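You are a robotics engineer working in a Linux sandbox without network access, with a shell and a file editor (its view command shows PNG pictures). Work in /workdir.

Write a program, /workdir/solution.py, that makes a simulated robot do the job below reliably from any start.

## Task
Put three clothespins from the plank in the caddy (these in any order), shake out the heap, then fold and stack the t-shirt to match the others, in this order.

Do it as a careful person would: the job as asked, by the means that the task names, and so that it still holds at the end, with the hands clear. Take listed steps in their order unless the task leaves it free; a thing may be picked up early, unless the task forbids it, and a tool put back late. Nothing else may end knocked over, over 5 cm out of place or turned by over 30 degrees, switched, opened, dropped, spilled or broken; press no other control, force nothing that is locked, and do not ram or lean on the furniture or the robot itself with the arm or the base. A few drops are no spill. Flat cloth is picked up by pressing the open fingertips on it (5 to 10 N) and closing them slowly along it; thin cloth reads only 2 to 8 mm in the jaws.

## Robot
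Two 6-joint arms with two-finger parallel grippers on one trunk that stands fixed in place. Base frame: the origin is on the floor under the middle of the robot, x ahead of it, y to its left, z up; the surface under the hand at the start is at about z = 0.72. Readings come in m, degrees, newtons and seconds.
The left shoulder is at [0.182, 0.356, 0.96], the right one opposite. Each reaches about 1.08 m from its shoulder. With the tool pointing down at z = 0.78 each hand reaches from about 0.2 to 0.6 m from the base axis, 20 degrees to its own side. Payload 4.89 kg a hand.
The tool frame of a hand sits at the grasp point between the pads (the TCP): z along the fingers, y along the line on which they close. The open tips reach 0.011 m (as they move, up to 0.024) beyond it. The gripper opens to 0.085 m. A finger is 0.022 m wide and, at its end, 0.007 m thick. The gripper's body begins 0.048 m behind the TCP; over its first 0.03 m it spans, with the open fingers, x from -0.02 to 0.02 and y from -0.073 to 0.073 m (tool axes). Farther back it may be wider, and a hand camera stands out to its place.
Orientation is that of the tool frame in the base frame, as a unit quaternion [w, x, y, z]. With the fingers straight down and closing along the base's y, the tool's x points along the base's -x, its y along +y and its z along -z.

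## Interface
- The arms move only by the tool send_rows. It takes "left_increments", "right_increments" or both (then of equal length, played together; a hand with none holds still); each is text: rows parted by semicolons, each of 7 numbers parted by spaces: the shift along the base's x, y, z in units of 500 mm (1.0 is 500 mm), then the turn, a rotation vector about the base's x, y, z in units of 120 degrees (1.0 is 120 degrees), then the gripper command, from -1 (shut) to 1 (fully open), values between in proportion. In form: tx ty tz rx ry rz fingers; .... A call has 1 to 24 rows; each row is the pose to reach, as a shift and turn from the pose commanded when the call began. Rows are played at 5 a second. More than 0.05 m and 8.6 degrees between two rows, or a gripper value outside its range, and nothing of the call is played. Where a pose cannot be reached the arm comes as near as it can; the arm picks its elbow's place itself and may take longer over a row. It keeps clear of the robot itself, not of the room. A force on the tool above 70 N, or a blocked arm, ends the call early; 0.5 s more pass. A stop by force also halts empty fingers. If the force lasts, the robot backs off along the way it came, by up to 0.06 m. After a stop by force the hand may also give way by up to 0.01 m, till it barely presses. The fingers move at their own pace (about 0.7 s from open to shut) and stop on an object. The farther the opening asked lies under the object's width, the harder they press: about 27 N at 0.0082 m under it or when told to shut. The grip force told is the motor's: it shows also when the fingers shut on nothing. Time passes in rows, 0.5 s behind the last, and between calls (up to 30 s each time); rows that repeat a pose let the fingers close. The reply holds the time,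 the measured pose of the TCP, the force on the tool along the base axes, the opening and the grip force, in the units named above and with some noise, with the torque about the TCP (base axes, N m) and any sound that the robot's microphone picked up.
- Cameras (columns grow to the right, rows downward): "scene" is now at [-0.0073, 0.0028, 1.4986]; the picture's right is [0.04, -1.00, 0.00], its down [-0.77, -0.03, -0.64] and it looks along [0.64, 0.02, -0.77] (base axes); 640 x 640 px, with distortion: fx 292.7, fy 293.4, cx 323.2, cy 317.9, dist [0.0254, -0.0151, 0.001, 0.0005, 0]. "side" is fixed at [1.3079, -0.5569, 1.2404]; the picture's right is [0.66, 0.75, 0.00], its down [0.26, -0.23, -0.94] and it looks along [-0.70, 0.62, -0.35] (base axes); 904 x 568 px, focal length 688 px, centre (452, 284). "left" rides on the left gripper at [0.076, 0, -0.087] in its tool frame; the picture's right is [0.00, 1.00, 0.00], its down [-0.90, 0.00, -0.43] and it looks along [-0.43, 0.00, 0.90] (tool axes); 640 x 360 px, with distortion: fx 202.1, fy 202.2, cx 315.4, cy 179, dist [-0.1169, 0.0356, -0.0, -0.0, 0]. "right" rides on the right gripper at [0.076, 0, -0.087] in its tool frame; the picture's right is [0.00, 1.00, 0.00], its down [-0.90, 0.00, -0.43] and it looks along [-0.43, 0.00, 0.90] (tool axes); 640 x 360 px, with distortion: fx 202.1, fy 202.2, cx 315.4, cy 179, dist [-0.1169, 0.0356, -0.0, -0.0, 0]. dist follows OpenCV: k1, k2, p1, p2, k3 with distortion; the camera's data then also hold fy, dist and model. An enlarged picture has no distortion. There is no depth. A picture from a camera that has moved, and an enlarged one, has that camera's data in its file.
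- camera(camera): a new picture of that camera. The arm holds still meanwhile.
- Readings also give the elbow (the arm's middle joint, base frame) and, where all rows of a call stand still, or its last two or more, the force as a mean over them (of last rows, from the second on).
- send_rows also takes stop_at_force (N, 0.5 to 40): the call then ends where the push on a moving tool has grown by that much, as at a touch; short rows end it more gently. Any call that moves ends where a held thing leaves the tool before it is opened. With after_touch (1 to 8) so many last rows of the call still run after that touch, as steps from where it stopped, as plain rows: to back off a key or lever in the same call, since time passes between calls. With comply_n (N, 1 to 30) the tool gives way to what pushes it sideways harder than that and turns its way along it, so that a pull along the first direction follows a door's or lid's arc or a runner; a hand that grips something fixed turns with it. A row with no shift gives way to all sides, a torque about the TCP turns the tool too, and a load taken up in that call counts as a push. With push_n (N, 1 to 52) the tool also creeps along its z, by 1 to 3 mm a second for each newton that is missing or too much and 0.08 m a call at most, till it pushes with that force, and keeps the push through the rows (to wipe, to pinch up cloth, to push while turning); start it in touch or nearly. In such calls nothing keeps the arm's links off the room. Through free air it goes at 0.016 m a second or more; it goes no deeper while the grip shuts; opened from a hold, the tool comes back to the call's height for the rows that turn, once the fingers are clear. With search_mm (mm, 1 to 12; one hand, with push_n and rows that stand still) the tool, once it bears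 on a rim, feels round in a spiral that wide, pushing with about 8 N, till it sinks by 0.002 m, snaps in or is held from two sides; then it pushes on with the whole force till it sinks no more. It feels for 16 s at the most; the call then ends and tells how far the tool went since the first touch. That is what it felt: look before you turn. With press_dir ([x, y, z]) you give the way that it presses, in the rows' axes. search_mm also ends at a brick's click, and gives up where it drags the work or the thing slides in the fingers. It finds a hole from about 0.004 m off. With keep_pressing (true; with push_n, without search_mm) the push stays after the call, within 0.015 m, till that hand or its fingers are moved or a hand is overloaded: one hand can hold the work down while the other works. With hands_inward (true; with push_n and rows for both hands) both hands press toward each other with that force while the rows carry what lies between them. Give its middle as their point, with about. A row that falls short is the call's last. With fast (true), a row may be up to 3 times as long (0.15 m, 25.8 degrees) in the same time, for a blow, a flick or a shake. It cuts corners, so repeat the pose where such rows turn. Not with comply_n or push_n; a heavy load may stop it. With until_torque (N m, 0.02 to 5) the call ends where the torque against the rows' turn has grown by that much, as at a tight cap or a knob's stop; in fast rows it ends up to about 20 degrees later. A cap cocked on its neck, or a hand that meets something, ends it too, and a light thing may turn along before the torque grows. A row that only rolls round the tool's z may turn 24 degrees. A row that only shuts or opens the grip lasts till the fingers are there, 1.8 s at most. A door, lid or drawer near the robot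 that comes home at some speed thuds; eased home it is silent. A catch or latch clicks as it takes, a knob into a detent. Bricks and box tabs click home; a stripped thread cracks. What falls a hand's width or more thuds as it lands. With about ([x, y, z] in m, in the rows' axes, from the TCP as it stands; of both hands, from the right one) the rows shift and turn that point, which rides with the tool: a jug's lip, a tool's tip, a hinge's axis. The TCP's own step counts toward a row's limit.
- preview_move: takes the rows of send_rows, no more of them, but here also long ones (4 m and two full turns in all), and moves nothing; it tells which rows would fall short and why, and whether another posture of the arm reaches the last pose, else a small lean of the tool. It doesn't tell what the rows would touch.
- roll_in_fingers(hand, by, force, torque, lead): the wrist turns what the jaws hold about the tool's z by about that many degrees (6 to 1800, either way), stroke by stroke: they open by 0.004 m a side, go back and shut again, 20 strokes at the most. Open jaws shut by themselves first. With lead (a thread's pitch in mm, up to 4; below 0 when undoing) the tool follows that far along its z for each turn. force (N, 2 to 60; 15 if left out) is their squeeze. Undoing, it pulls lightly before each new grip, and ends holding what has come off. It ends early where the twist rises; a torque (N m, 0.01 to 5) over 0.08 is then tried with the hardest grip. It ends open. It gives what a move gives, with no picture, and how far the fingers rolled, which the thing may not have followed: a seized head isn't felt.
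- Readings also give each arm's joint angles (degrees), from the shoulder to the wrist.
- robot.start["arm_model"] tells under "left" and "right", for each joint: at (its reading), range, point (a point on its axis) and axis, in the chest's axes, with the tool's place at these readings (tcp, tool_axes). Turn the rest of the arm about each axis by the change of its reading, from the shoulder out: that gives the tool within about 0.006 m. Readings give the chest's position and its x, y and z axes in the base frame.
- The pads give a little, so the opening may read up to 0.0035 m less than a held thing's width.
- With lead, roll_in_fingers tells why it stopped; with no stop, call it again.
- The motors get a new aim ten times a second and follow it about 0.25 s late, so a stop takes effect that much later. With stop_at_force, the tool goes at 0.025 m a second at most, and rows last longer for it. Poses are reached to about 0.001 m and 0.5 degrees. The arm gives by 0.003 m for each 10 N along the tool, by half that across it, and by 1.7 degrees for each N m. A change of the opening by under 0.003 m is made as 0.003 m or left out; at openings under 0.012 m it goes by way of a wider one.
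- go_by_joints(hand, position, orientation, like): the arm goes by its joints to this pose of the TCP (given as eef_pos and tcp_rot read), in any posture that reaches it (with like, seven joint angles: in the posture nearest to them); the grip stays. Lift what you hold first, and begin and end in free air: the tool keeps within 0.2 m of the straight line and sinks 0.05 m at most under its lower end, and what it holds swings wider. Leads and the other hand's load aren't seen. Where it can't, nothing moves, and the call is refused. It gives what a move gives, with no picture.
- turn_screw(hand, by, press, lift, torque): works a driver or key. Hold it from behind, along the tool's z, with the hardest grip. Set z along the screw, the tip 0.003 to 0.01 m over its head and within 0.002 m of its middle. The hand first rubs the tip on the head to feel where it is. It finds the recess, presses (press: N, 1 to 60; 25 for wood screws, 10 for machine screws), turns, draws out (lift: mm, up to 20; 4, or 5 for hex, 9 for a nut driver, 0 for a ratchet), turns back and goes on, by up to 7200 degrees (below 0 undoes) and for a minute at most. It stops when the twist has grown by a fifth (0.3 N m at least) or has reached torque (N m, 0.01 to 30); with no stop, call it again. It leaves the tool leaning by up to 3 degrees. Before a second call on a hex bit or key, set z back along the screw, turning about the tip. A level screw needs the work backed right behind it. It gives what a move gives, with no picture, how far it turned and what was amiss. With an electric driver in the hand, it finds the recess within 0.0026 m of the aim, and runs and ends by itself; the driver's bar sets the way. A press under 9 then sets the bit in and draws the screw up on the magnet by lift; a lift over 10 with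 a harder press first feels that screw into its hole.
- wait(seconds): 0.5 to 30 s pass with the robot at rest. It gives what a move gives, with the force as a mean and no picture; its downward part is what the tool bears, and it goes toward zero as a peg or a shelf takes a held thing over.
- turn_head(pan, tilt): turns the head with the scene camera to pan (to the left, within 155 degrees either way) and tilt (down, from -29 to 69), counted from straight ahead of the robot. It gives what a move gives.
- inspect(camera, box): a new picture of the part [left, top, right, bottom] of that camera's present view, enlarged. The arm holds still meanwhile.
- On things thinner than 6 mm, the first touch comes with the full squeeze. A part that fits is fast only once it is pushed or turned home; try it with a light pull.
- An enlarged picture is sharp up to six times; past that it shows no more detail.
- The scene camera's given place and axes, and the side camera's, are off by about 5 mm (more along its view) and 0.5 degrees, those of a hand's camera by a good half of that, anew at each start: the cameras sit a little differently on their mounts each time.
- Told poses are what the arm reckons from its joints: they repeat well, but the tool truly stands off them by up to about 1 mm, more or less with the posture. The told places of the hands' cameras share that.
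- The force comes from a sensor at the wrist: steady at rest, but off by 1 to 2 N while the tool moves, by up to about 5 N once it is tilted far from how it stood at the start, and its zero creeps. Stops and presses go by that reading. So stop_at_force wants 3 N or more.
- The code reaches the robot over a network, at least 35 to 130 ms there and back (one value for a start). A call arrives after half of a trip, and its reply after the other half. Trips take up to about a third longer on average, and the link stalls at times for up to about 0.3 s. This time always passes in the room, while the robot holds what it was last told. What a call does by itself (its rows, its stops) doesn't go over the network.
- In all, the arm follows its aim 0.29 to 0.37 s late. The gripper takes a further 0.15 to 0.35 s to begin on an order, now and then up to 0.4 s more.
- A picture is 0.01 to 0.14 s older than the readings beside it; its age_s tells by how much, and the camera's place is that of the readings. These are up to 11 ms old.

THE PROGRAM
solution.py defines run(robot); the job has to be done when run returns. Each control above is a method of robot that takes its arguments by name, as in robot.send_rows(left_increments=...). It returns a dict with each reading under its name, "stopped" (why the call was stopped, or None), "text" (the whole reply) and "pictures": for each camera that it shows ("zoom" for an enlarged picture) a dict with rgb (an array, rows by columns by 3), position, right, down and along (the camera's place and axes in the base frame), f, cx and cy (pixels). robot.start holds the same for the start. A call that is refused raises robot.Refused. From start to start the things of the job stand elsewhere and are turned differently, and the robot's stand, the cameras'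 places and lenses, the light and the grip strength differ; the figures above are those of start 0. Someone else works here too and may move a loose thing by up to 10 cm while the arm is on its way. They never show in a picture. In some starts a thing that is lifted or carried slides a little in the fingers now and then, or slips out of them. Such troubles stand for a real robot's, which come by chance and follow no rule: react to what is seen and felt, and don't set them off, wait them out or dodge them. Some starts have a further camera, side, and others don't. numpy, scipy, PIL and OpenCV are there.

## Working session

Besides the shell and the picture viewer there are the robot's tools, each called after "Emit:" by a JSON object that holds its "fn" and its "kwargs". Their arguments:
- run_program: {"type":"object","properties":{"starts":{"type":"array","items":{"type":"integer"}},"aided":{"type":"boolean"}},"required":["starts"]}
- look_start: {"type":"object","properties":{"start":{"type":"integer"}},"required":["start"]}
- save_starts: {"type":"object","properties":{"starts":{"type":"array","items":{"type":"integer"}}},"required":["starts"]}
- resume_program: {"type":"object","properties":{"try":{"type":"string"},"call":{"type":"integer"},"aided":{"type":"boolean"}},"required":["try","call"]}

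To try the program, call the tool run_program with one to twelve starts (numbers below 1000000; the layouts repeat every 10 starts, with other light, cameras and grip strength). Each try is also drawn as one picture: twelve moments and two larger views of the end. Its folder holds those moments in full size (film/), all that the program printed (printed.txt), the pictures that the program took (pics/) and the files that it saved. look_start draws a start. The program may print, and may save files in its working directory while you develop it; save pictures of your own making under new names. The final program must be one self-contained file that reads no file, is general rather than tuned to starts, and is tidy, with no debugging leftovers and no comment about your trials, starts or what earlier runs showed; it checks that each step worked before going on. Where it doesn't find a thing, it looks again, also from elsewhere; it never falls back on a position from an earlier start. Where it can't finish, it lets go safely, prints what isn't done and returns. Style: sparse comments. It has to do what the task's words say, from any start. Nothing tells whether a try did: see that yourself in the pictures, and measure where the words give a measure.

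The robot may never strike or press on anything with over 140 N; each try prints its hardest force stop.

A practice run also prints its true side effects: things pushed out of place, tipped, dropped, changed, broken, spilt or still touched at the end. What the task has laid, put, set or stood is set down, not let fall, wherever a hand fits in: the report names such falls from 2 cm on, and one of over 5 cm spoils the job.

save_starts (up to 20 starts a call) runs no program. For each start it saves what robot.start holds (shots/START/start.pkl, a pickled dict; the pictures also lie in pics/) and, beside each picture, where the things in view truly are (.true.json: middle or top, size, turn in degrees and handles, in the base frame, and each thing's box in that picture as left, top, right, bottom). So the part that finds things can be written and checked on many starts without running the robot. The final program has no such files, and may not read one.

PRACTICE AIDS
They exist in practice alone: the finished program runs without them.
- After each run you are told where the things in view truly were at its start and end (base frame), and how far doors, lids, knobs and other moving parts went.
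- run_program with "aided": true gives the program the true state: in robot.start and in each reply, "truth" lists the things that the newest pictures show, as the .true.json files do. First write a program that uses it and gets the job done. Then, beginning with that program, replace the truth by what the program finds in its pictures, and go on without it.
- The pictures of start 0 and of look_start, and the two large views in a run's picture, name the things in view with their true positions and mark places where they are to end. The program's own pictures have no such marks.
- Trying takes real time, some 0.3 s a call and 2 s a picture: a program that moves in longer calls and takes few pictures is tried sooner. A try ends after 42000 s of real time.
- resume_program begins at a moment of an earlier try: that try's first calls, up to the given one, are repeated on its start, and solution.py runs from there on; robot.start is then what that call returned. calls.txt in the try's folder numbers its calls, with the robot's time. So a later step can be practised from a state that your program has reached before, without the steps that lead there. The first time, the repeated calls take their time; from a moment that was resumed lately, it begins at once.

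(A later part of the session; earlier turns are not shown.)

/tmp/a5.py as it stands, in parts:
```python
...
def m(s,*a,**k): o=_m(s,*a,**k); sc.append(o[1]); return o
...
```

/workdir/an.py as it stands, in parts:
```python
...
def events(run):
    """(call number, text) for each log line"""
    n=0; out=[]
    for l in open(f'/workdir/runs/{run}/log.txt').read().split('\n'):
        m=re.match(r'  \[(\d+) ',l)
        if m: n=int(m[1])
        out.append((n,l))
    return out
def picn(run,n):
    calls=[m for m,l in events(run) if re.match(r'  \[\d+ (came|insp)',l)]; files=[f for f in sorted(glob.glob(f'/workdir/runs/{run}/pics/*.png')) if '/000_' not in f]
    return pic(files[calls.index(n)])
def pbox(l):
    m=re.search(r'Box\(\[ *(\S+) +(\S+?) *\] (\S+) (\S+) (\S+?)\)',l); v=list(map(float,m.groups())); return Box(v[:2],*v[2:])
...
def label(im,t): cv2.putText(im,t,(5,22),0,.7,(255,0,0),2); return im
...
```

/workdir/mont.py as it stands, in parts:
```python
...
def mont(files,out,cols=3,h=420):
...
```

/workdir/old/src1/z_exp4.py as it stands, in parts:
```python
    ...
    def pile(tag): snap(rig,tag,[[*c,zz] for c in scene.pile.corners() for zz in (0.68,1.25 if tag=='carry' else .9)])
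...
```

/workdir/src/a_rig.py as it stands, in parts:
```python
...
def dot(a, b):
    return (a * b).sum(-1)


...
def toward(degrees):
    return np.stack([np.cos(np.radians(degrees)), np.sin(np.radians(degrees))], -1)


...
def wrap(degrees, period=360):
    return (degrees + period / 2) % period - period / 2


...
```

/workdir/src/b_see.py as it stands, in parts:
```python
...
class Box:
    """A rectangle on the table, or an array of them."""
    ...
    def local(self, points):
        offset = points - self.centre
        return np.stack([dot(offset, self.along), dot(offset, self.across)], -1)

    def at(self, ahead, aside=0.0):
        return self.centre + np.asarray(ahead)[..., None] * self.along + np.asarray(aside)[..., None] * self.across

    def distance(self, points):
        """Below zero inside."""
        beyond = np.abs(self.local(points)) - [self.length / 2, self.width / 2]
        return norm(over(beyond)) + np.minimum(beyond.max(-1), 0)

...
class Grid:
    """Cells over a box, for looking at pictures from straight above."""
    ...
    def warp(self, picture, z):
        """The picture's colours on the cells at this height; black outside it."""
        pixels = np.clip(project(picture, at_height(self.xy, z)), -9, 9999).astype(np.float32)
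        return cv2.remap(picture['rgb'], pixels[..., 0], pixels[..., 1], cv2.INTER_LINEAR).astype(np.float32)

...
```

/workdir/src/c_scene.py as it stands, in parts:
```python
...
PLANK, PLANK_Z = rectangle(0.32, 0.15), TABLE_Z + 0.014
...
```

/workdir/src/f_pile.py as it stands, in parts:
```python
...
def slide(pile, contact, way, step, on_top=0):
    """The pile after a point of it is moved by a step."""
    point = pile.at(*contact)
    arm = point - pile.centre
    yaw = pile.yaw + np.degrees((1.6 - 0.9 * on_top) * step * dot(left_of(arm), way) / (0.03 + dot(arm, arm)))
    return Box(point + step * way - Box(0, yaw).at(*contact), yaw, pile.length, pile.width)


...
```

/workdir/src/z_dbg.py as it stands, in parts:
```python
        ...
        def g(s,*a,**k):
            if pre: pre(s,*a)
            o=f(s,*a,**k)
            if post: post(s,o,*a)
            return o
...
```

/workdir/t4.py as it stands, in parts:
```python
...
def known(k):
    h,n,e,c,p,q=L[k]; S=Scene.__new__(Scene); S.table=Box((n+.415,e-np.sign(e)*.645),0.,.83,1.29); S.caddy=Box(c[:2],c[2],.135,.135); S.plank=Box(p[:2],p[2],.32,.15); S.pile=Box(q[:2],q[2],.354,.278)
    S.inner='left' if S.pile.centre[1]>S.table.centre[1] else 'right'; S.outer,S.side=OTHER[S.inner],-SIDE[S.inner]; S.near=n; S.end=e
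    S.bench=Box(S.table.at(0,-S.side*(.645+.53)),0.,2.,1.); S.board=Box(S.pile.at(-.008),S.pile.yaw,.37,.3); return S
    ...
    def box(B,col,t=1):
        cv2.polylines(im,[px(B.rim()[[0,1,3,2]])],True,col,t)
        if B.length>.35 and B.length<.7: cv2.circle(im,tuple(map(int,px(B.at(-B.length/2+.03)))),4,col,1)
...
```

Emit:
{"fn": "run_program", "kwargs": {"starts": [40,52,43,44,45,56,48,47], "aided": true}}

```text
start 40: the program ran to its end; ended at 302 s after 147 calls; force stops 0; side effects: none; picture: runs/021_start40/film.png
truly, at the start (base frame, m): clothespin middle [0.734, 0.301, 0.728], turned -76.0 degrees; peg tub top [0.521, 0.262, 0.724], turned -140.0 degrees; clothespin middle [0.834, 0.469, 0.742], turned -104.0 degrees; clothespin middle [0.934, 0.444, 0.742], turned 33.0 degrees; orange t-shirt middle [0.668, -0.204, 0.764], its own corners (two of the hem, then the upper outer ends) [[0.751, -0.159, 0.724], [0.666, -0.226, 0.722], [0.692, -0.054, 0.732], [0.755, -0.232, 0.721]], the middle of its top edge [0.554, -0.218, 0.724], 12% lying open; caddy middle [0.521, 0.262, 0.742], turned -140.0 degrees; plank middle [0.855, 0.42, 0.727], turned 90.0 degrees
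truly, at the end (base frame, m): clothespin middle [0.495, 0.284, 0.732], turned 40.0 degrees; peg tub top [0.515, 0.26, 0.724], turned -139.0 degrees; clothespin middle [0.538, 0.241, 0.732], turned 40.0 degrees; clothespin middle [0.512, 0.258, 0.732], turned -140.0 degrees; orange t-shirt middle [0.668, -0.204, 0.764], its own corners (two of the hem, then the upper outer ends) [[0.751, -0.159, 0.724], [0.666, -0.226, 0.722], [0.692, -0.054, 0.732], [0.755, -0.232, 0.721]], the middle of its top edge [0.554, -0.218, 0.724], 12% lying open
The pins are in the caddy and the shirt is on its pile.
time 302.2 calls 147

start 52: the program ran to its end; ended at 231 s after 119 calls; force stops 0; side effects: none; picture: runs/021_start52/film.png
truly, at the start (base frame, m): clothespin middle [0.796, -0.029, 0.742], turned 90.0 degrees; peg tub top [0.593, -0.028, 0.736], turned 171.0 degrees; clothespin middle [0.953, -0.016, 0.736], turned -4.0 degrees; clothespin middle [0.693, -0.163, 0.728], turned -152.0 degrees; orange t-shirt middle [0.626, -0.714, 0.764], its own corners (two of the hem, then the upper outer ends) [[0.72, -0.718, 0.724], [0.613, -0.731, 0.722], [0.723, -0.598, 0.732], [0.685, -0.783, 0.721]], the middle of its top edge [0.521, -0.667, 0.724], 12% lying open; routing template middle [0.57, 0.61, 0.909], turned -90.0 degrees; painted trim middle [0.72, 0.61, 0.909], turned -90.0 degrees
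truly, at the end (base frame, m): clothespin middle [0.577, -0.056, 0.742], turned 172.0 degrees; peg tub top [0.585, -0.03, 0.735], turned 172.0 degrees; clothespin middle [0.589, -0.003, 0.743], turned 172.0 degrees; clothespin middle [0.573, -0.028, 0.741], turned -8.0 degrees; orange t-shirt middle [0.626, -0.714, 0.764], its own corners (two of the hem, then the upper outer ends) [[0.72, -0.718, 0.724], [0.613, -0.731, 0.722], [0.723, -0.598, 0.732], [0.685, -0.783, 0.721]], the middle of its top edge [0.521, -0.667, 0.724], 12% lying open; routing template middle [0.57, 0.61, 0.909], turned -90.0 degrees
The pins are in the caddy and the shirt is on its pile.
time 230.8 calls 119

start 43: the program ran to its end; ended at 305 s after 147 calls; force stops 0; side effects: none; picture: runs/021_start43/film.png
truly, at the start (base frame, m): clothespin middle [0.579, -0.501, 0.742], turned 66.0 degrees; peg tub top [0.655, -0.36, 0.724], turned -108.0 degrees; clothespin middle [0.528, -0.391, 0.728], turned 105.0 degrees; clothespin middle [0.716, -0.582, 0.739], turned -31.0 degrees; orange t-shirt middle [0.785, 0.112, 0.764], its own corners (two of the hem, then the upper outer ends) [[0.697, 0.078, 0.724], [0.789, 0.134, 0.722], [0.744, -0.034, 0.732], [0.702, 0.15, 0.721]], the middle of its top edge [0.9, 0.113, 0.724], 12% lying open; folded orange t-shirt middle [0.508, -0.81, 0.763], turned -87.0 degrees; folded orange t-shirt middle [0.525, -0.814, 0.743], turned -89.0 degrees; shirt board middle [0.516, -0.813, 0.727], turned -88.0 degrees; plank middle [0.545, -0.52, 0.727], turned -90.0 degrees; lipping strip middle [0.4, -1.15, 0.909], turned 90.0 degrees
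truly, at the end (base frame, m): clothespin middle [0.628, -0.39, 0.732], turned -14.0 degrees; peg tub top [0.645, -0.359, 0.724], turned -107.0 degrees; clothespin middle [0.65, -0.331, 0.732], turned 162.0 degrees; clothespin middle [0.641, -0.36, 0.732], turned 163.0 degrees; orange t-shirt middle [0.785, 0.112, 0.764], its own corners (two of the hem, then the upper outer ends) [[0.697, 0.078, 0.724], [0.789, 0.134, 0.722], [0.744, -0.034, 0.732], [0.702, 0.15, 0.721]], the middle of its top edge [0.9, 0.113, 0.724], 12% lying open
The pins are in the caddy and the shirt is on its pile.
time 305.1 calls 147

start 44: the program ran to its end; ended at 333 s after 152 calls; force stops 0; side effects: none; picture: runs/021_start44/film.png
truly, at the start (base frame, m): clothespin middle [0.657, 0.379, 0.728], turned 98.0 degrees; peg tub top [0.762, 0.198, 0.734], turned 64.0 degrees; clothespin middle [1.083, 0.337, 0.728], turned 11.0 degrees; clothespin middle [0.89, 0.293, 0.742], turned 86.0 degrees; orange t-shirt middle [0.687, -0.353, 0.764], its own corners (two of the hem, then the upper outer ends) [[0.781, -0.362, 0.724], [0.673, -0.37, 0.722], [0.789, -0.241, 0.732], [0.743, -0.424, 0.721]], the middle of its top edge [0.584, -0.302, 0.724], 12% lying open; routing template middle [0.62, 0.96, 0.909], turned -90.0 degrees
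truly, at the end (base frame, m): clothespin middle [0.732, 0.206, 0.743], turned 62.0 degrees; peg tub top [0.761, 0.194, 0.734], turned 64.0 degrees; clothespin middle [0.789, 0.181, 0.741], turned -116.0 degrees; clothespin middle [0.759, 0.191, 0.742], turned 63.0 degrees; orange t-shirt middle [0.687, -0.353, 0.764], its own corners (two of the hem, then the upper outer ends) [[0.781, -0.362, 0.724], [0.673, -0.37, 0.722], [0.789, -0.241, 0.732], [0.743, -0.424, 0.721]], the middle of its top edge [0.584, -0.302, 0.724], 12% lying open
The pins are in the caddy and the shirt is on its pile.
time 332.9 calls 152

start 45: the program ran to its end; ended at 289 s after 143 calls; force stops 0; side effects: none; picture: runs/021_start45/film.png
truly, at the start (base frame, m): clothespin middle [1.087, 0.194, 0.728], turned 175.0 degrees; peg tub top [0.701, 0.302, 0.737], turned 126.0 degrees; clothespin middle [0.873, 0.238, 0.728], turned -36.0 degrees; clothespin middle [0.88, 0.38, 0.742], turned 89.0 degrees; orange t-shirt middle [0.586, -0.268, 0.764], its own corners (two of the hem, then the upper outer ends) [[0.679, -0.284, 0.724], [0.571, -0.284, 0.722], [0.697, -0.164, 0.732], [0.637, -0.344, 0.721]], the middle of its top edge [0.487, -0.209, 0.724], 12% lying open; routing template middle [0.62, 1.01, 0.909], turned -90.0 degrees
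truly, at the end (base frame, m): clothespin middle [0.689, 0.316, 0.747], turned 33.0 degrees; peg tub top [0.703, 0.3, 0.737], turned 124.0 degrees; clothespin middle [0.718, 0.271, 0.741], turned -148.0 degrees; clothespin middle [0.7, 0.298, 0.745], turned 32.0 degrees; orange t-shirt middle [0.586, -0.268, 0.764], its own corners (two of the hem, then the upper outer ends) [[0.679, -0.284, 0.724], [0.571, -0.284, 0.722], [0.697, -0.164, 0.732], [0.637, -0.344, 0.721]], the middle of its top edge [0.487, -0.209, 0.724], 12% lying open
The pins are in the caddy and the shirt is on its pile.
time 289.1 calls 143

start 56: the program ran to its end; ended at 232 s after 116 calls; force stops 0; side effects: none; picture: runs/021_start56/film.png
truly, at the start (base frame, m): clothespin middle [0.311, -0.368, 0.728], turned 148.0 degrees; peg tub top [0.835, -0.808, 0.724], turned 100.0 degrees; clothespin middle [0.326, -0.452, 0.728], turned 164.0 degrees; clothespin middle [0.551, -0.615, 0.742], turned -89.0 degrees; orange t-shirt middle [0.784, 0.017, 0.764], its own corners (two of the hem, then the upper outer ends) [[0.692, 0.039, 0.724], [0.8, 0.032, 0.722], [0.668, -0.08, 0.732], [0.738, 0.095, 0.721]], the middle of its top edge [0.879, -0.048, 0.724], 12% lying open; plank middle [0.581, -0.614, 0.727], turned -89.0 degrees
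truly, at the end (base frame, m): clothespin middle [0.828, -0.783, 0.732], turned -167.0 degrees; peg tub top [0.835, -0.808, 0.724], turned 100.0 degrees; clothespin middle [0.835, -0.834, 0.732], turned 10.0 degrees; clothespin middle [0.834, -0.812, 0.732], turned -168.0 degrees; orange t-shirt middle [0.784, 0.017, 0.764], its own corners (two of the hem, then the upper outer ends) [[0.692, 0.039, 0.724], [0.8, 0.032, 0.722], [0.668, -0.08, 0.732], [0.738, 0.095, 0.721]], the middle of its top edge [0.879, -0.048, 0.724], 12% lying open
The pins are in the caddy and the shirt is on its pile.
time 232.5 calls 116

start 48: the program ran to its end; ended at 323 s after 164 calls; force stops 0; side effects: tub board was pushed out of place; picture: runs/021_start48/film.png
truly, at the start (base frame, m): clothespin middle [1.018, 0.379, 0.729], turned -94.0 degrees; peg tub top [0.458, 0.45, 0.724], turned -15.0 degrees; clothespin middle [0.862, 0.458, 0.742], turned 105.0 degrees; clothespin middle [0.888, 0.24, 0.728], turned -157.0 degrees; orange t-shirt middle [0.693, -0.237, 0.764], its own corners (two of the hem, then the upper outer ends) [[0.788, -0.236, 0.724], [0.681, -0.256, 0.722], [0.783, -0.115, 0.732], [0.757, -0.302, 0.721]], the middle of its top edge [0.586, -0.198, 0.724], 12% lying open; caddy middle [0.458, 0.45, 0.742], turned -15.0 degrees; plank middle [0.834, 0.417, 0.727], turned 84.0 degrees
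truly, at the end (base frame, m): clothespin middle [0.434, 0.452, 0.732], turned -105.0 degrees; peg tub top [0.457, 0.448, 0.724], turned -15.0 degrees; clothespin middle [0.485, 0.435, 0.733], turned -107.0 degrees; clothespin middle [0.456, 0.447, 0.732], turned 75.0 degrees; orange t-shirt middle [0.693, -0.237, 0.764], its own corners (two of the hem, then the upper outer ends) [[0.788, -0.236, 0.724], [0.681, -0.256, 0.722], [0.783, -0.115, 0.732], [0.757, -0.302, 0.721]], the middle of its top edge [0.586, -0.198, 0.724], 12% lying open
The pins are in the caddy and the shirt is on its pile.
time 322.7 calls 164

start 47: the program ran to its end; ended at 266 s after 144 calls; force stops 0; side effects: none; picture: runs/021_start47/film.png
truly, at the start (base frame, m): clothespin middle [0.631, 0.135, 0.728], turned 63.0 degrees; peg tub top [0.48, 0.06, 0.724], turned -13.0 degrees; clothespin middle [1.026, 0.162, 0.728], turned 108.0 degrees; clothespin middle [0.831, 0.126, 0.742], turned 75.0 degrees; orange t-shirt middle [0.627, -0.486, 0.764], its own corners (two of the hem, then the upper outer ends) [[0.721, -0.486, 0.724], [0.614, -0.504, 0.722], [0.719, -0.365, 0.732], [0.689, -0.552, 0.721]], the middle of its top edge [0.52, -0.443, 0.724], 12% lying open; caddy middle [0.48, 0.06, 0.742], turned -13.0 degrees; plank middle [0.819, 0.154, 0.727], turned 94.0 degrees; folded orange t-shirt middle [0.841, 0.444, 0.763], turned 95.0 degrees
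truly, at the end (base frame, m): clothespin middle [0.455, 0.042, 0.732], turned 160.0 degrees; peg tub top [0.467, 0.066, 0.724], turned -13.0 degrees; clothespin middle [0.467, 0.097, 0.732], turned -10.0 degrees; clothespin middle [0.47, 0.067, 0.732], turned 167.0 degrees; orange t-shirt middle [0.627, -0.486, 0.764], its own corners (two of the hem, then the upper outer ends) [[0.721, -0.486, 0.724], [0.614, -0.504, 0.722], [0.719, -0.365, 0.732], [0.689, -0.552, 0.721]], the middle of its top edge [0.52, -0.443, 0.724], 12% lying open
The pins are in the caddy and the shirt is on its pile.
time 266.0 calls 144
```

```bash
cd /workdir && cat > /tmp/s1.py <<'EOF'
exec(open('/workdir/an.py').read())
# usage: RUN N k...   prints strokes, montage of looks
rows=[]; N=int(sys.argv[2])
for k in sys.argv[3:]:
    run='%s_start%s'%(sys.argv[1],k); ev=events(run); S=known(int(k)%10)
    i=[j for j,(n,l) in enumerate(ev) if l.startswith('> draw_out')]
    if not i: continue
    ims=[]; last=None; cur=None; on=False; print(k,[l for n,l in ev if l.startswith('< work_place')][0])
    C=Box(S.pile.centre+[-.11*(1 if S.side<0 else -.7),S.side*.16],0.,.72,.8); c=.002; g=Grid(C,c)
    def px(xy): return np.round((np.array([C.length/2,C.width/2])-C.local(np.array(xy)))/c)[...,::-1].astype(np.int32)
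    for n,l in ev[i[0]:]:
        if l.startswith(('> draw_out','> push_home')): on=True; print('  ',l[2:11])
        if l.startswith(('> overview','> move_caddy','> put_down','> lies')): on=False
        if not on: continue
        if ' came ' in l: last=n
        if 'STOP' in l and 'ld' and cur and not cur[3]: print('        ',l[:170])
        if l.startswith('< stroke False'): print('        failed')
        if l.startswith('< see_pile'):
            b=pbox(l); im=g.warp(picn(run,last),PLANK_Z).astype(np.uint8)[::-1,::-1,::-1].copy(); ims.append(label(im,'%s %d'%(k,len(ims))))
            if cur: print('      c(%.2f %.2f) way %4.0f skew %3.0f top %d L%.3f: turn %5.1f pred %5.1f err %s'%(*cur[:2],cur[2],cur[3],cur[4],cur[5],wrap(b.yaw-a.yaw),pred.yaw-a.yaw,b.centre-pred.centre),'->',b.centre,'%.0f'%b.yaw)
            else: print('      at',b.centre,b.yaw)
            a=b; cur=None
        if l.startswith('> stroke'):
            cur=list(map(float,re.findall(r'-?\d+\.\d*',l))); pred=a; w=toward(a.yaw+cur[2]+cur[3])
            for j in range(12): pred=slide(pred,cur[:2],w,cur[5]/12,cur[4])
            cv2.arrowedLine(ims[-1],tuple(map(int,px(a.at(*cur[:2])))),tuple(map(int,px(pred.at(*cur[:2])))),(0,200,0) if cur[4] else (255,0,0),2)
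    rows+=(ims+[ims[0]*0]*N)[:N*(1 if len(sys.argv)>4 else -(-len(ims)//N))]
mont(rows,'v/m.jpg',N,min(400,1700//N))
EOF
python3 /tmp/s1.py 021 4 40 52 43 44 45 56 47 48; python3 /tmp/s1.py 021 5 48 >/dev/null
```

```text
40 < work_place Box([0.73  0.396] 53.0 0.354 0.278)
   draw_out 
      at [0.928 0.695] 3.0
           [75 send w8 t121.0+1.7] rows 7 l [0.921 0.764 0.797] F[ 0.7 -0.2  0.2] g0.0000/21 STOP stopped in row 4 (left hand): the force on the tool changed by as much as was ask
      c(0.00 0.07) way  240 skew   0 top 1 L0.150: turn  -5.5 pred   6.6 err [-0.006  0.005] -> [0.862 0.567] -2
      c(0.00 0.15) way  -90 skew -22 top 0 L0.125: turn  17.7 pred  15.5 err [0.009 0.005] -> [0.858 0.462] 15
      c(0.06 -0.15) way   90 skew   0 top 0 L0.150: turn  20.7 pred  20.0 err [ 0.002 -0.   ] -> [0.784 0.566] 36
      c(0.18 0.09) way  180 skew   0 top 0 L0.125: turn  18.0 pred  17.4 err [-0.003 -0.001] -> [0.737 0.471] 54
      c(0.18 0.09) way  180 skew  22 top 0 L0.054: turn   1.6 pred   0.8 err [-0.001 -0.   ] -> [0.726 0.418] 56
   push_home
      at [0.726 0.419] 54.7
      c(-0.19 0.06) way    0 skew   0 top 0 L0.175: turn  -9.4 pred -20.0 err [-0.022  0.024] -> [0.836 0.525] 45
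      c(-0.19 0.03) way    0 skew  22 top 0 L0.100: turn -14.6 pred -16.2 err [-0.004  0.001] -> [0.896 0.571] 31
      c(-0.09 -0.15) way   90 skew   0 top 0 L0.150: turn -26.7 pred -26.7 err [-0.006 -0.002] -> [0.89  0.678] 4
      c(-0.19 -0.06) way    0 skew  22 top 0 L0.045: turn  -3.1 pred  -0.9 err [-0.005 -0.011] -> [0.927 0.684] 1
52 < work_place Box([0.728 0.156] 33.8 0.354 0.278)
   draw_out 
      at [0.847 0.257] 3.8
           [66 send w10 t111.6+2.0] rows 7 l [0.843 0.327 0.797] F[-0.2 -0.4  0.1] g0.0000/21 STOP stopped in row 5 (left hand): the force on the tool changed by as much as was as
      c(0.00 0.07) way  210 skew   0 top 1 L0.175: turn  15.0 pred  12.8 err [0.009 0.013] -> [0.726 0.175] 19
      c(0.18 0.09) way  180 skew -22 top 0 L0.068: turn  13.3 pred  14.2 err [-0.007  0.001] -> [0.69  0.148] 32
   push_home
      at [0.692 0.147] 32.1
      c(-0.19 0.06) way    0 skew   0 top 0 L0.150: turn -16.2 pred -16.3 err [-0.006  0.003] -> [0.819 0.175] 16
      c(0.00 -0.15) way   90 skew  22 top 0 L0.072: turn  -7.2 pred  -8.1 err [ 0.001 -0.006] -> [0.796 0.23 ] 9
      c(-0.19 0.00) way    0 skew  22 top 0 L0.053: turn  -5.0 pred  -5.8 err [-0.004  0.002] -> [0.839 0.24 ] 4
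      c(-0.09 -0.15) way   90 skew -22 top 0 L0.016: turn   0.0 pred  -0.7 err [-0.002 -0.002] -> [0.844 0.252] 4
43 < work_place Box([ 0.641 -0.513] -252.0 0.354 0.278)
   draw_out 
      at [ 0.5   -0.812] -176.2
           [75 send w11 t124.9+2.0] rows 7 r [ 0.505 -0.881  0.796] F[0.8 1.3 1.1] g0.0000/12 STOP stopped in row 5 (right hand): the force on the tool changed by as much as was a
      c(0.00 0.07) way  300 skew   0 top 1 L0.150: turn  -4.3 pred  -6.6 err [ 0.003 -0.017] -> [ 0.428 -0.704] -180
      c(0.12 0.15) way  -90 skew   0 top 0 L0.175: turn -34.2 pred -37.2 err [-0.006  0.001] -> [ 0.486 -0.631] -215
      c(0.12 0.15) way  -90 skew   0 top 0 L0.175: turn -35.0 pred -37.2 err [-0.006  0.002] -> [ 0.574 -0.606] -250
      c(-0.04 0.15) way  -90 skew  22 top 0 L0.082: turn   0.1 pred  -2.2 err [-0.006 -0.001] -> [ 0.632 -0.556] -250
      c(-0.19 0.06) way    0 skew   0 top 0 L0.039: turn  -1.0 pred  -3.4 err [-0.008  0.004] -> [ 0.622 -0.515] -251
   push_home
      at [ 0.621 -0.515] -250.6
      c(0.06 -0.15) way   90 skew   0 top 0 L0.175: turn  25.9 pred  24.4 err [0.    0.004] -> [ 0.51  -0.608] -225
      c(0.12 -0.15) way   90 skew   0 top 0 L0.175: turn  30.4 pred  37.2 err [-0.023 -0.005] -> [ 0.481 -0.71 ] -194
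      c(0.06 -0.15) way   90 skew   0 top 0 L0.092: turn  14.7 pred  11.0 err [0.004 0.004] -> [ 0.492 -0.788] -180
      c(0.06 -0.15) way   90 skew   0 top 0 L0.029: turn   5.2 pred   3.1 err [0.003 0.005] -> [ 0.503 -0.809] -174
44 < work_place Box([0.72  0.345] 50.8 0.354 0.278)
   draw_out 
      at [0.919 0.582] 0.8
           [66 send w11 t115.5+1.9] rows 7 l [0.839 0.652 0.796] F[ 0.1 -0.1  0.3] g0.0000/24 STOP stopped in row 5 (left hand): the force on the tool changed by as much as was as
      c(-0.08 0.07) way  240 skew   0 top 1 L0.175: turn  15.7 pred  18.0 err [0.007 0.022] -> [0.858 0.48 ] 16
      c(0.06 0.15) way  -90 skew -22 top 0 L0.175: turn   1.8 pred  -0.4 err [0.015 0.003] -> [0.855 0.309] 18
           [78 send w33 t149.9+5.8] rows 13 l [0.936 0.263 0.757] F[0.  0.3 0.7] g0.0853/0 STOP stopped in row 8 (left hand): the force on the tool changed by as much as was asked
        failed
      c(0.06 -0.15) way   90 skew   0 top 0 L0.175: turn  10.5 pred  24.4 err [ 0.048 -0.047] -> [0.808 0.375] 29
      c(0.18 0.09) way  180 skew   0 top 0 L0.115: turn  16.3 pred  15.8 err [-0.005 -0.004] -> [0.751 0.289] 45
      c(0.00 -0.15) way   90 skew -22 top 0 L0.068: turn   9.0 pred   7.6 err [-0.001 -0.003] -> [0.711 0.334] 54
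   push_home
      at [0.711 0.333] 54.1
      c(-0.19 0.06) way    0 skew   0 top 0 L0.175: turn  -8.0 pred -20.0 err [-0.026  0.03 ] -> [0.818 0.444] 46
      c(0.12 0.15) way  -90 skew   0 top 0 L0.150: turn -31.7 pred -31.0 err [-0.006  0.008] -> [0.82  0.364] 14
      c(-0.19 0.00) way    0 skew  22 top 0 L0.100: turn -11.9 pred -12.0 err [-0.005 -0.002] -> [0.901 0.383] 2
      c(0.00 -0.15) way   90 skew   0 top 0 L0.150: turn   0.8 pred   0.0 err [ 0.001 -0.011] -> [0.895 0.522] 3
      c(-0.09 -0.15) way   90 skew -22 top 0 L0.058: turn  -2.1 pred  -2.9 err [-0.01  -0.008] -> [0.911 0.565] 1
      c(-0.09 -0.15) way   90 skew -22 top 0 L0.020: turn  -0.2 pred  -0.9 err [-0.005 -0.007] -> [0.915 0.575] 1
45 < work_place Box([0.691 0.395] 51.2 0.354 0.278)
   draw_out 
      at [0.93  0.635] -3.8
           [66 send w11 t107.9+1.9] rows 7 l [0.855 0.71  0.796] F[-0.3 -0.5  0.2] g0.0000/16 STOP stopped in row 5 (left hand): the force on the tool changed by as much as was as
      c(-0.08 0.07) way  240 skew   0 top 1 L0.150: turn  16.2 pred  15.4 err [0.009 0.022] -> [0.873 0.555] 12
      c(-0.09 0.15) way  -90 skew -22 top 0 L0.075: turn  18.7 pred  17.4 err [ 0.007 -0.006] -> [0.899 0.516] 31
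           [77 send w7 t137.2+1.9] rows 7 l [0.863 0.576 0.797] F[-0.5 -0.1 -0.7] g0.0000/17 STOP stopped in row 5 (left hand): the force on the tool changed by as much as was ask
      c(0.00 0.07) way  150 skew   0 top 1 L0.100: turn   6.0 pred   6.7 err [0.003 0.001] -> [0.809 0.52 ] 37
      c(0.18 0.09) way  180 skew  22 top 0 L0.150: turn   4.4 pred   2.9 err [-0.006  0.001] -> [0.735 0.388] 42
      c(0.12 -0.15) way   90 skew   0 top 0 L0.053: turn   9.5 pred   9.6 err [ 0.008 -0.002] -> [0.706 0.394] 51
   push_home
      at [0.708 0.393] 51.0
      c(-0.19 0.06) way    0 skew   0 top 0 L0.175: turn -14.8 pred -20.0 err [-0.014  0.012] -> [0.831 0.479] 36
      c(-0.19 0.03) way    0 skew  22 top 0 L0.100: turn -15.3 pred -16.2 err [-0.003  0.002] -> [0.898 0.516] 21
      c(-0.09 -0.15) way   90 skew   0 top 0 L0.141: turn -25.3 pred -24.8 err [-0.002 -0.012] -> [0.913 0.607] -4
      c(-0.04 -0.15) way   90 skew -22 top 0 L0.029: turn  -0.1 pred   0.7 err [-0.004 -0.013] -> [0.92  0.621] -4
      c(-0.04 -0.15) way   90 skew -22 top 0 L0.016: turn  -0.4 pred   0.4 err [-0.004 -0.01 ] -> [0.922 0.626] -5
56 < work_place Box([ 0.591 -0.561] -243.5 0.354 0.278)
   draw_out 
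      at [ 0.472 -0.881] -178.5
           [60 send w9 t93.7+1.9] rows 7 r [ 0.374 -0.953  0.795] F[-0.1  0.2  0.1] g0.0000/22 STOP stopped in row 5 (right hand): the force on the tool changed by as much as was 
      c(0.10 0.07) way  270 skew   0 top 1 L0.150: turn -21.8 pred -14.3 err [-0.002 -0.025] -> [ 0.481 -0.783] -200
      c(-0.04 0.15) way  -90 skew  22 top 0 L0.175: turn  -2.7 pred  -5.7 err [ 0.001 -0.002] -> [ 0.492 -0.612] -203
      c(0.12 0.15) way  -90 skew   0 top 0 L0.175: turn -33.5 pred -37.2 err [-0.002  0.012] -> [ 0.577 -0.558] -236
      c(0.12 0.15) way  -90 skew   0 top 0 L0.029: turn  -2.7 pred  -5.1 err [-0.005  0.005] -> [ 0.594 -0.554] -239
   push_home
      at [ 0.595 -0.555] -239.2
      c(0.12 -0.15) way   90 skew   0 top 0 L0.175: turn  32.7 pred  37.2 err [-0.011  0.005] -> [ 0.554 -0.642] -206
      c(-0.04 -0.15) way   90 skew -22 top 0 L0.125: turn   5.8 pred   3.6 err [ 0.014 -0.001] -> [ 0.482 -0.732] -201
      c(0.06 -0.15) way   90 skew   0 top 0 L0.175: turn  25.9 pred  24.4 err [-0.002  0.005] -> [ 0.483 -0.875] -175
      c(-0.09 -0.15) way   90 skew  22 top 0 L0.012: turn  -1.8 pred  -2.6 err [0.001 0.003] -> [ 0.483 -0.879] -177
47 < work_place Box([0.738 0.328] 49.5 0.354 0.278)
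   draw_out 
      at [0.839 0.447] 4.5
           [84 send w10 t130.5+1.8] rows 7 l [0.754 0.511 0.796] F[-0.8 -0.5  1. ] g0.0000/30 STOP stopped in row 5 (left hand): the force on the tool changed by as much as was as
      c(-0.08 0.07) way  240 skew   0 top 1 L0.150: turn  19.1 pred  15.4 err [0.005 0.024] -> [0.793 0.361] 24
      c(0.12 -0.15) way   90 skew -22 top 0 L0.037: turn   7.4 pred   8.9 err [0.005 0.003] -> [0.786 0.374] 31
      c(0.18 0.04) way  180 skew -22 top 0 L0.090: turn  16.3 pred  15.9 err [-0.001 -0.005] -> [0.737 0.323] 47
   push_home
      at [0.738 0.326] 47.3
      c(0.06 0.15) way  -90 skew   0 top 0 L0.175: turn -20.6 pred -24.4 err [0.007 0.009] -> [0.809 0.202] 27
      c(-0.04 -0.15) way   90 skew   0 top 0 L0.150: turn -14.2 pred -15.7 err [-0.004 -0.006] -> [0.779 0.331] 12
      c(-0.09 -0.15) way   90 skew -22 top 0 L0.116: turn  -5.7 pred  -6.6 err [-0.014 -0.004] -> [0.802 0.434] 7
      c(-0.19 -0.06) way    0 skew  22 top 0 L0.034: turn  -2.2 pred  -0.7 err [ 0.001 -0.006] -> [0.834 0.442] 5
48 < work_place Box([0.735 0.39 ] 50.0 0.354 0.278)
   draw_out 
      at [0.915 0.71 ] 0.0
           [92 send w10 t153.8+1.9] rows 7 l [0.835 0.78  0.796] F[ 0.2 -0.3  0.8] g0.0000/32 STOP stopped in row 5 (left hand): the force on the tool changed by as much as was as
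      c(-0.08 0.07) way  240 skew   0 top 1 L0.175: turn  18.0 pred  18.0 err [0.003 0.016] -> [0.848 0.603] 18
           [97 send w9 t164.7+1.8] rows 7 l [0.921 0.7   0.796] F[ 0.1  0.2 -0.4] g0.0000/35 STOP stopped in row 5 (left hand): the force on the tool changed by as much as was ask
      c(0.10 0.07) way  150 skew   0 top 1 L0.125: turn  17.3 pred  12.8 err [0.017 0.001] -> [0.766 0.616] 35
      c(0.00 0.15) way  -90 skew -22 top 0 L0.100: turn  -8.6 pred  11.8 err [-0.03  -0.047] -> [0.782 0.492] 27
      c(0.18 0.09) way  180 skew   0 top 0 L0.130: turn   9.9 pred  18.3 err [-0.037  0.009] -> [0.685 0.412] 37
      c(-0.09 0.15) way  -90 skew   0 top 0 L0.069: turn  12.8 pred  10.8 err [0.005 0.002] -> [0.74 0.39] 49
   push_home
      at [0.741 0.39 ] 50.2
      c(-0.19 -0.03) way    0 skew  22 top 0 L0.175: turn -15.5 pred -14.8 err [ 0.    -0.007] -> [0.833 0.52 ] 35
      c(-0.09 -0.15) way   90 skew   0 top 0 L0.175: turn -30.1 pred -32.3 err [-0.008 -0.003] -> [0.818 0.639] 5
      c(-0.19 -0.03) way    0 skew  22 top 0 L0.088: turn  -6.1 pred  -6.2 err [ 0.001 -0.002] -> [0.901 0.656] -2
      c(-0.04 -0.15) way   90 skew -22 top 0 L0.049: turn   0.5 pred   1.2 err [-0.003 -0.005] -> [0.914 0.697] -1
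```

View /workdir/v/m.jpg

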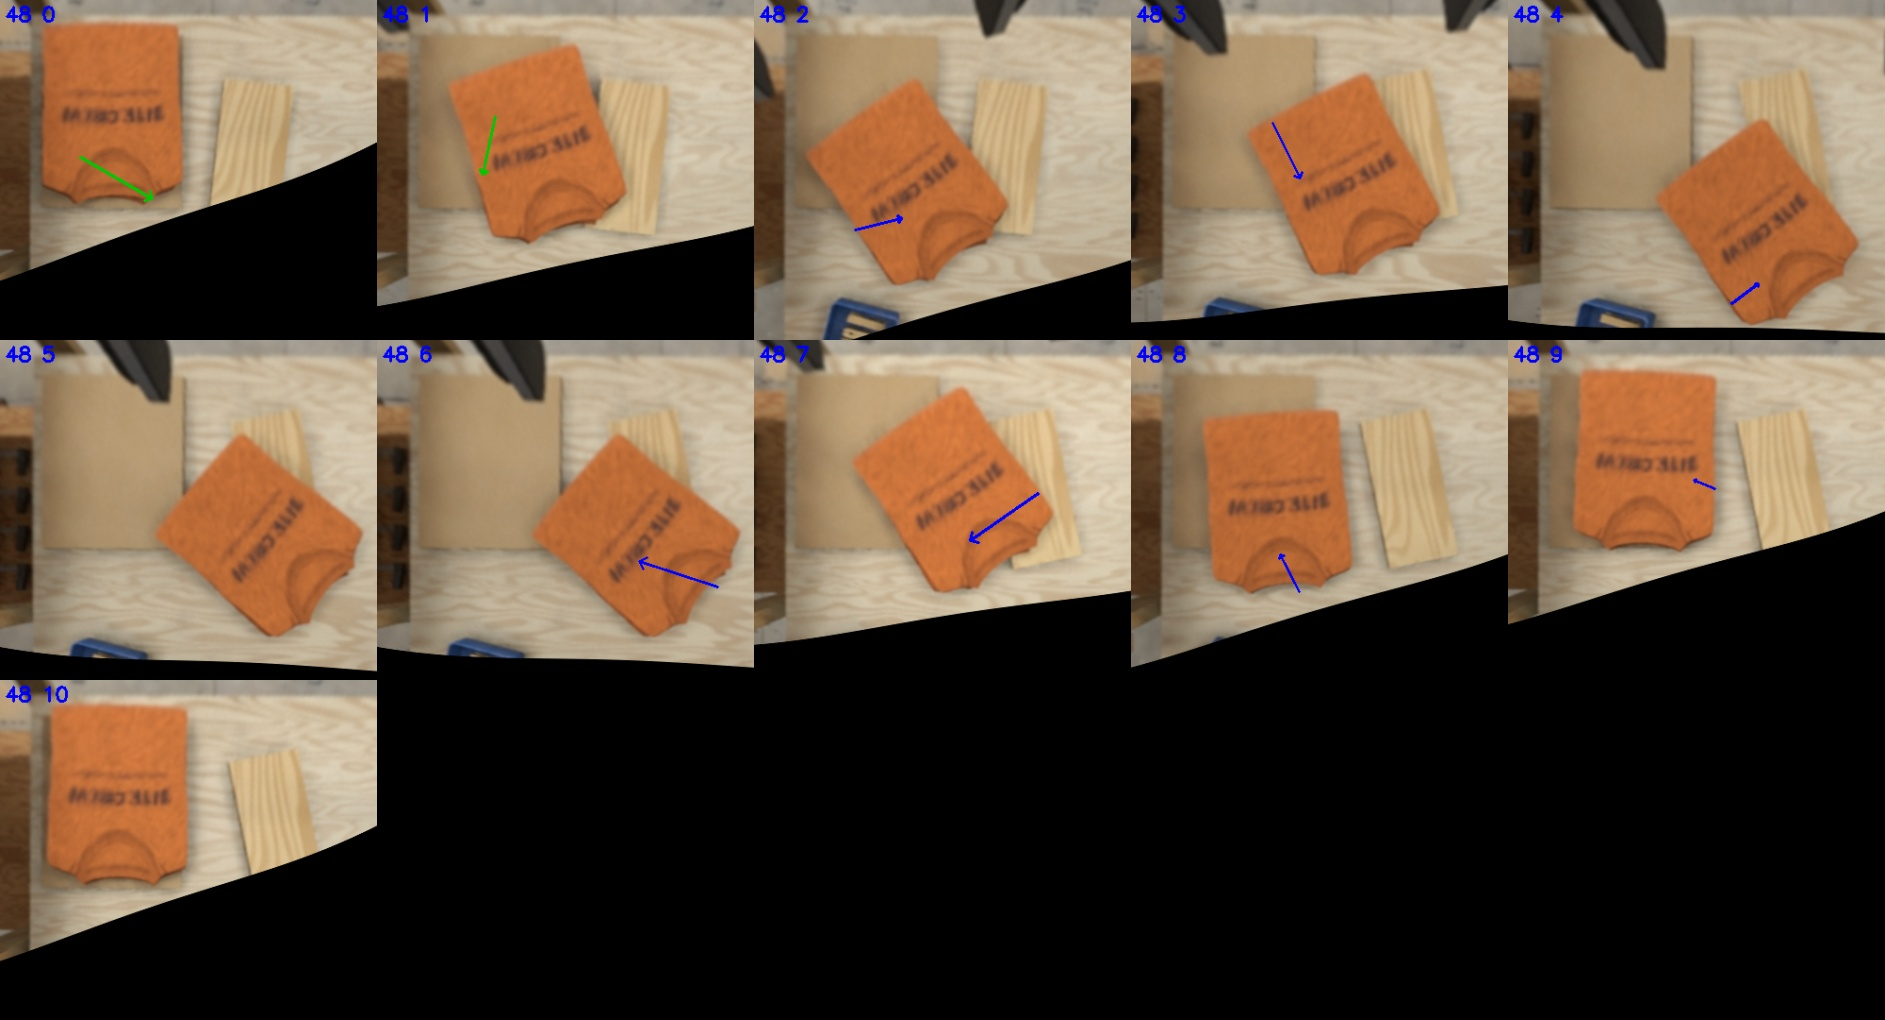

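```bash
cd /workdir && grep -n -A22 "> stroke ((0.100, 0.070)" runs/021_start48/log.txt | cut -c1-210; grep "find_plank\|find_table" runs/021_start48/log.txt; cat > /tmp/s2.py <<'EOF'
exec(open('/workdir/an.py').read())
for k in sys.argv[2:]:
    run='%s_start%s'%(sys.argv[1],k); ev=events(run)
    plank=[pbox(l) for n,l in ev if l.startswith('= find_plank')][-1]; looks=[pbox(l) for n,l in ev if l.startswith('< see_pile')]
    home=looks[0]; board=Box(home.at(-.008),home.yaw,.37,.3)
    def lap(a,b):
        sides=[s for box in (a,b) for s in (box.length*box.along,box.width*box.across)]
        return min(sum(abs(dot(s,w)) for s in sides)/2-abs(dot(a.centre-b.centre,w)) for w in map(unit,sides))
    print(k,' | '.join('%.0f p%.0f b%.0f'%(100*board.distance(p.centre),100*lap(p,plank),100*lap(p,board)) for p in looks[1:]))
EOF
python3 /tmp/s2.py 021 40 52 43 44 45 56 47 48;python3 /tmp/s2.py 020 30 31 21 38 46 35 33 42; python3 /tmp/s2.py 017 20 22 23 24 25 26 27 28 29 32 36
```

```text
172:> stroke ((0.100, 0.070), 150.000, 0.000, 1.000, 0.125) 
173-  [96 send w9 t161.7+3.0] rows 4 l [0.921 0.7   0.818] F[ 0.8 -0.4  0.9] g0.0000/36
174-  [97 send w9 t164.7+1.8] rows 7 l [0.921 0.7   0.796] F[ 0.1  0.2 -0.4] g0.0000/35 STOP stopped in row 5 (left hand): the force on the tool changed by as much as was asked; the commanded pose now lies on t
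175-  [98 send w25 t166.5+3.4] rows 13 l [0.801 0.726 0.794] F[ 6.8 -0.5  9.1] g0.0000/34
176-< stroke True
177-> see_pile () 
178-  [99 send w10 t169.9+1.8] rows 5 l [0.752 0.617 1.178] F[0.3 0.3 0.1] g0.0848/0
179-  [100 came w4 t171.7+0.0] left
180-< see_pile Box([0.766 0.616] 35.3 0.354 0.278)
181-> stroke ((0.000, 0.146), -90.000, -22.000, 0.000, 0.100) 
182-> pushing_poses (arr(8, 2), [-54.702 -53.306 -51.827 -50.26  -48.6   -46.845 -44.99  -43.032]) 
183-< pushing_poses (2.882, arr(9, 7))
184-  [101 send w7 t171.7+2.6] rows 5 l [0.658 0.769 0.843] F[ 0.4 -0.1  1.2] g0.0848/0
185-  [102 send w13 t174.3+4.3] rows 9 l [0.658 0.768 0.753] F[0.5 0.3 0.6] g0.0848/0
186-  [103 send w32 t178.6+6.0] rows 8 l [0.696 0.647 0.754] F[-1.1  3.3  0.2] g0.0848/0
187-  [104 send w9 t184.6+1.7] rows 5 l [0.679 0.663 0.888] F[ 0.2 -0.4  0.8] g0.0848/0
188-< stroke True
189-> see_pile () 
190-  [105 send w4 t186.3+1.5] rows 3 l [0.807 0.537 1.184] F[ 1.2 -0.2 -0.4] g0.0848/0
191-  [106 came w2 t187.8+0.0] left
192-  [107 send w3 t187.8+1.3] rows 1 l [0.789 0.494 1.184] F[ 0.5 -0.1  0.4] g0.0848/0
193-  [108 came w2 t189.1+0.0] left
194-< see_pile Box([0.782 0.492] 26.7 0.354 0.278)
= find_table (Box([0.731 0.246] 0.0 0.830 1.290), 0.411)
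= find_plank (Box([0.828 0.415] -6.8 0.320 0.150), 0.622)
= find_plank (Box([0.837 0.416] -6.0 0.320 0.150), 0.806)
= find_plank (Box([0.837 0.416] -6.0 0.320 0.150), 0.837)
40 -15 p-5 b29 | -2 p7 b17 | 8 p21 b9 | -3 p13 b23 | 7 p19 b12 | 12 p21 b7 | 12 p21 b7 | 2 p19 b21 | -3 p13 b23 | -13 p-3 b28 | -14 p-5 b28
52 -15 p-6 b29 | -7 p5 b26 | -3 p10 b23 | -3 p10 b23 | -7 p5 b24 | -13 p-2 b28 | -13 p-4 b27 | -15 p-6 b29
43 -15 p-7 b29 | -4 p3 b19 | 3 p17 b19 | 5 p20 b16 | 10 p24 b11 | 14 p24 b7 | 14 p24 b7 | 5 p21 b17 | -5 p5 b23 | -12 p-6 b27 | -15 p-6 b29
44 -15 p-7 b29 | -5 p8 b23 | 13 p25 b6 | 6 p19 b15 | 14 p23 b8 | 10 p17 b9 | 10 p17 b9 | -1 p15 b23 | 7 p18 b11 | 5 p14 b9 | -9 p0 b23 | -13 p-5 b27 | -14 p-6 b28
45 -15 p-4 b29 | -7 p8 b25 | -3 p15 b24 | -3 p15 b25 | 11 p22 b11 | 11 p19 b8 | 11 p19 b8 | 1 p19 b21 | -3 p13 b23 | -12 p-1 b26 | -14 p-2 b28 | -14 p-3 b28
56 -15 p-5 b29 | -5 p7 b25 | 12 p24 b8 | 17 p24 b5 | 17 p24 b5 | 17 p24 b5 | 9 p24 b11 | -0 p12 b20 | -14 p-3 b29 | -15 p-4 b29
47 -15 p-8 b29 | -7 p6 b26 | -8 p6 b28 | -3 p12 b26 | -4 p12 b26 | 9 p22 b10 | -4 p5 b20 | -14 p-6 b28 | -14 p-7 b28
48 -15 p-7 b29 | -4 p9 b23 | -4 p10 b25 | 7 p20 b14 | 15 p22 b6 | 17 p25 b5 | 17 p25 b5 | 4 p19 b18 | -8 p2 b23 | -10 p-2 b24 | -14 p-6 b28
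30 -15 p-5 b29 | -5 p5 b21 | 9 p22 b8 | -2 p12 b22 | 10 p19 b9 | 15 p24 b7 | 17 p21 b4 | 17 p21 b4 | 6 p22 b15 | -3 p11 b21 | -10 p2 b25 | -15 p-5 b29
31 -15 p-8 b29 | -7 p4 b26 | -2 p12 b24 | 9 p24 b14 | 8 p23 b14 | -1 p14 b22 | -9 p0 b25 | -14 p-6 b29 | -15 p-8 b29
21 -15 p-9 b29 | -7 p3 b23 | -3 p11 b24 | 7 p22 b16 | 10 p24 b13 | 10 p24 b13 | 0 p15 b21 | -8 p1 b25 | -14 p-7 b30 | -14 p-8 b29
38 -15 p-7 b29 | -4 p5 b18 | 10 p23 b8 | 6 p21 b15 | 15 p25 b7 | 19 p22 b3 | 19 p22 b3 | 5 p21 b17 | -3 p11 b25 | -10 p1 b27 | -14 p-8 b29
46 -15 p-4 b29 | -6 p7 b25 | 1 p20 b20 | 1 p20 b20 | 13 p27 b8 | 13 p28 b9 | 15 p26 b7 | 19 p21 b2 | 17 p24 b5 | 17 p24 b5 | 10 p24 b11 | -1 p11 b17 | -9 p2 b27 | -15 p-3 b30 | -14 p-4 b28 | -15 p-5 b29
35 -15 p-5 b29 | -7 p4 b24 | -11 p5 b31 | -4 p12 b25 | 6 p24 b16 | 18 p23 b4 | 15 p19 b4 | 15 p20 b4 | 10 p25 b11 | 10 p25 b11 | 10 p25 b11 | 5 p20 b15 | -6 p4 b24 | -14 p-5 b30 | -14 p-5 b30
33 -15 p-7 b29 | -7 p2 b25 | -3 p12 b23 | 8 p23 b13 | 14 p15 b5 | 18 p17 b5 | 18 p17 b5 | 11 p23 b6 | -3 p7 b18 | -3 p7 b18 | -1 p8 b20 | -9 p-1 b24 | -14 p-7 b30 | -14 p-5 b28 | -14 p-5 b28
42 -15 p-5 b29 | -7 p6 b25 | -7 p6 b25 | -7 p6 b25 | -11 p5 b32 | -5 p13 b27 | -5 p13 b27 | -5 p13 b27 | -10 p6 b30 | -10 p6 b30 | -10 p6 b30 | -14 p2 b34 | -14 p2 b34 | -14 p2 b34 | -14 p2 b34
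20 -15 p-5 b29 | -7 p3 b22 | 9 p20 b7 | 18 p16 b3 | 20 p19 b1 | 18 p18 b1 | 18 p18 b1 | 16 p18 b-2 | -1 p10 b16 | -10 p-0 b26 | -15 p-5 b29
22 -15 p-6 b29 | -5 p2 b21 | -5 p2 b21 | -5 p2 b21 | -5 p2 b21 | -5 p2 b21 | -5 p2 b21 | -5 p2 b21 | -5 p2 b21 | -10 p1 b26 | -14 p-7 b28 | -15 p-6 b28
23 -15 p-7 b29 | -6 p-1 b27 | -4 p12 b27 | 3 p18 b18 | 21 p18 b-3 | 19 p22 b-0 | 19 p22 b-0 | 13 p29 b9 | -0 p10 b19 | -12 p-1 b29 | -12 p-6 b30 | -14 p-5 b28 | -15 p-7 b29
24 -15 p-7 b29 | -11 p-2 b25 | 6 p20 b14 | -2 p11 b22 | 7 p15 b11 | 7 p11 b11 | 7 p11 b11 | 2 p14 b18 | -12 p-4 b27 | -15 p-7 b29
25 -15 p-4 b29 | -4 p7 b19 | 13 p25 b7 | 5 p19 b15 | 17 p19 b1 | 17 p19 b2 | 9 p25 b11 | -5 p5 b19 | -14 p-3 b30 | -15 p-4 b29
26 -15 p-5 b29 | -5 p8 b25 | 4 p23 b17 | 22 p18 b-0 | 23 p16 b-2 | 23 p16 b-2 | 14 p27 b8 | 0 p12 b17 | -14 p-0 b30 | -14 p-1 b30 | -13 p-3 b28 | -14 p-3 b28
27 -15 p-8 b29 | -7 p5 b26 | 3 p14 b19 | -2 p13 b25 | -2 p13 b25 | -3 p9 b22 | -10 p-4 b24 | -15 p-8 b30
28 -15 p-7 b29 | -5 p3 b21 | 9 p20 b9 | 19 p16 b1 | 21 p19 b-1 | 21 p19 b-0 | 1 p16 b19
29 -15 p-3 b29 | -6 p9 b23 | 2 p18 b19 | 6 p19 b12 | 6 p19 b12 | 4 p21 b16 | -4 p12 b25 | -15 p-4 b29
32 -15 p-6 b29 | -5 p3 b22 | 2 p18 b12 | -2 p15 b22 | -5 p1 b19 | -5 p1 b19 | -13 p3 b29 | -5 p9 b22
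36 -15 p-5 b29 | -4 p8 b23 | 5 p24 b17 | 19 p19 b0 | 20 p17 b-2 | 27 p10 b-9 | 27 p10 b-9 | 11 p19 b8 | 1 p20 b21 | -5 p8 b27
```

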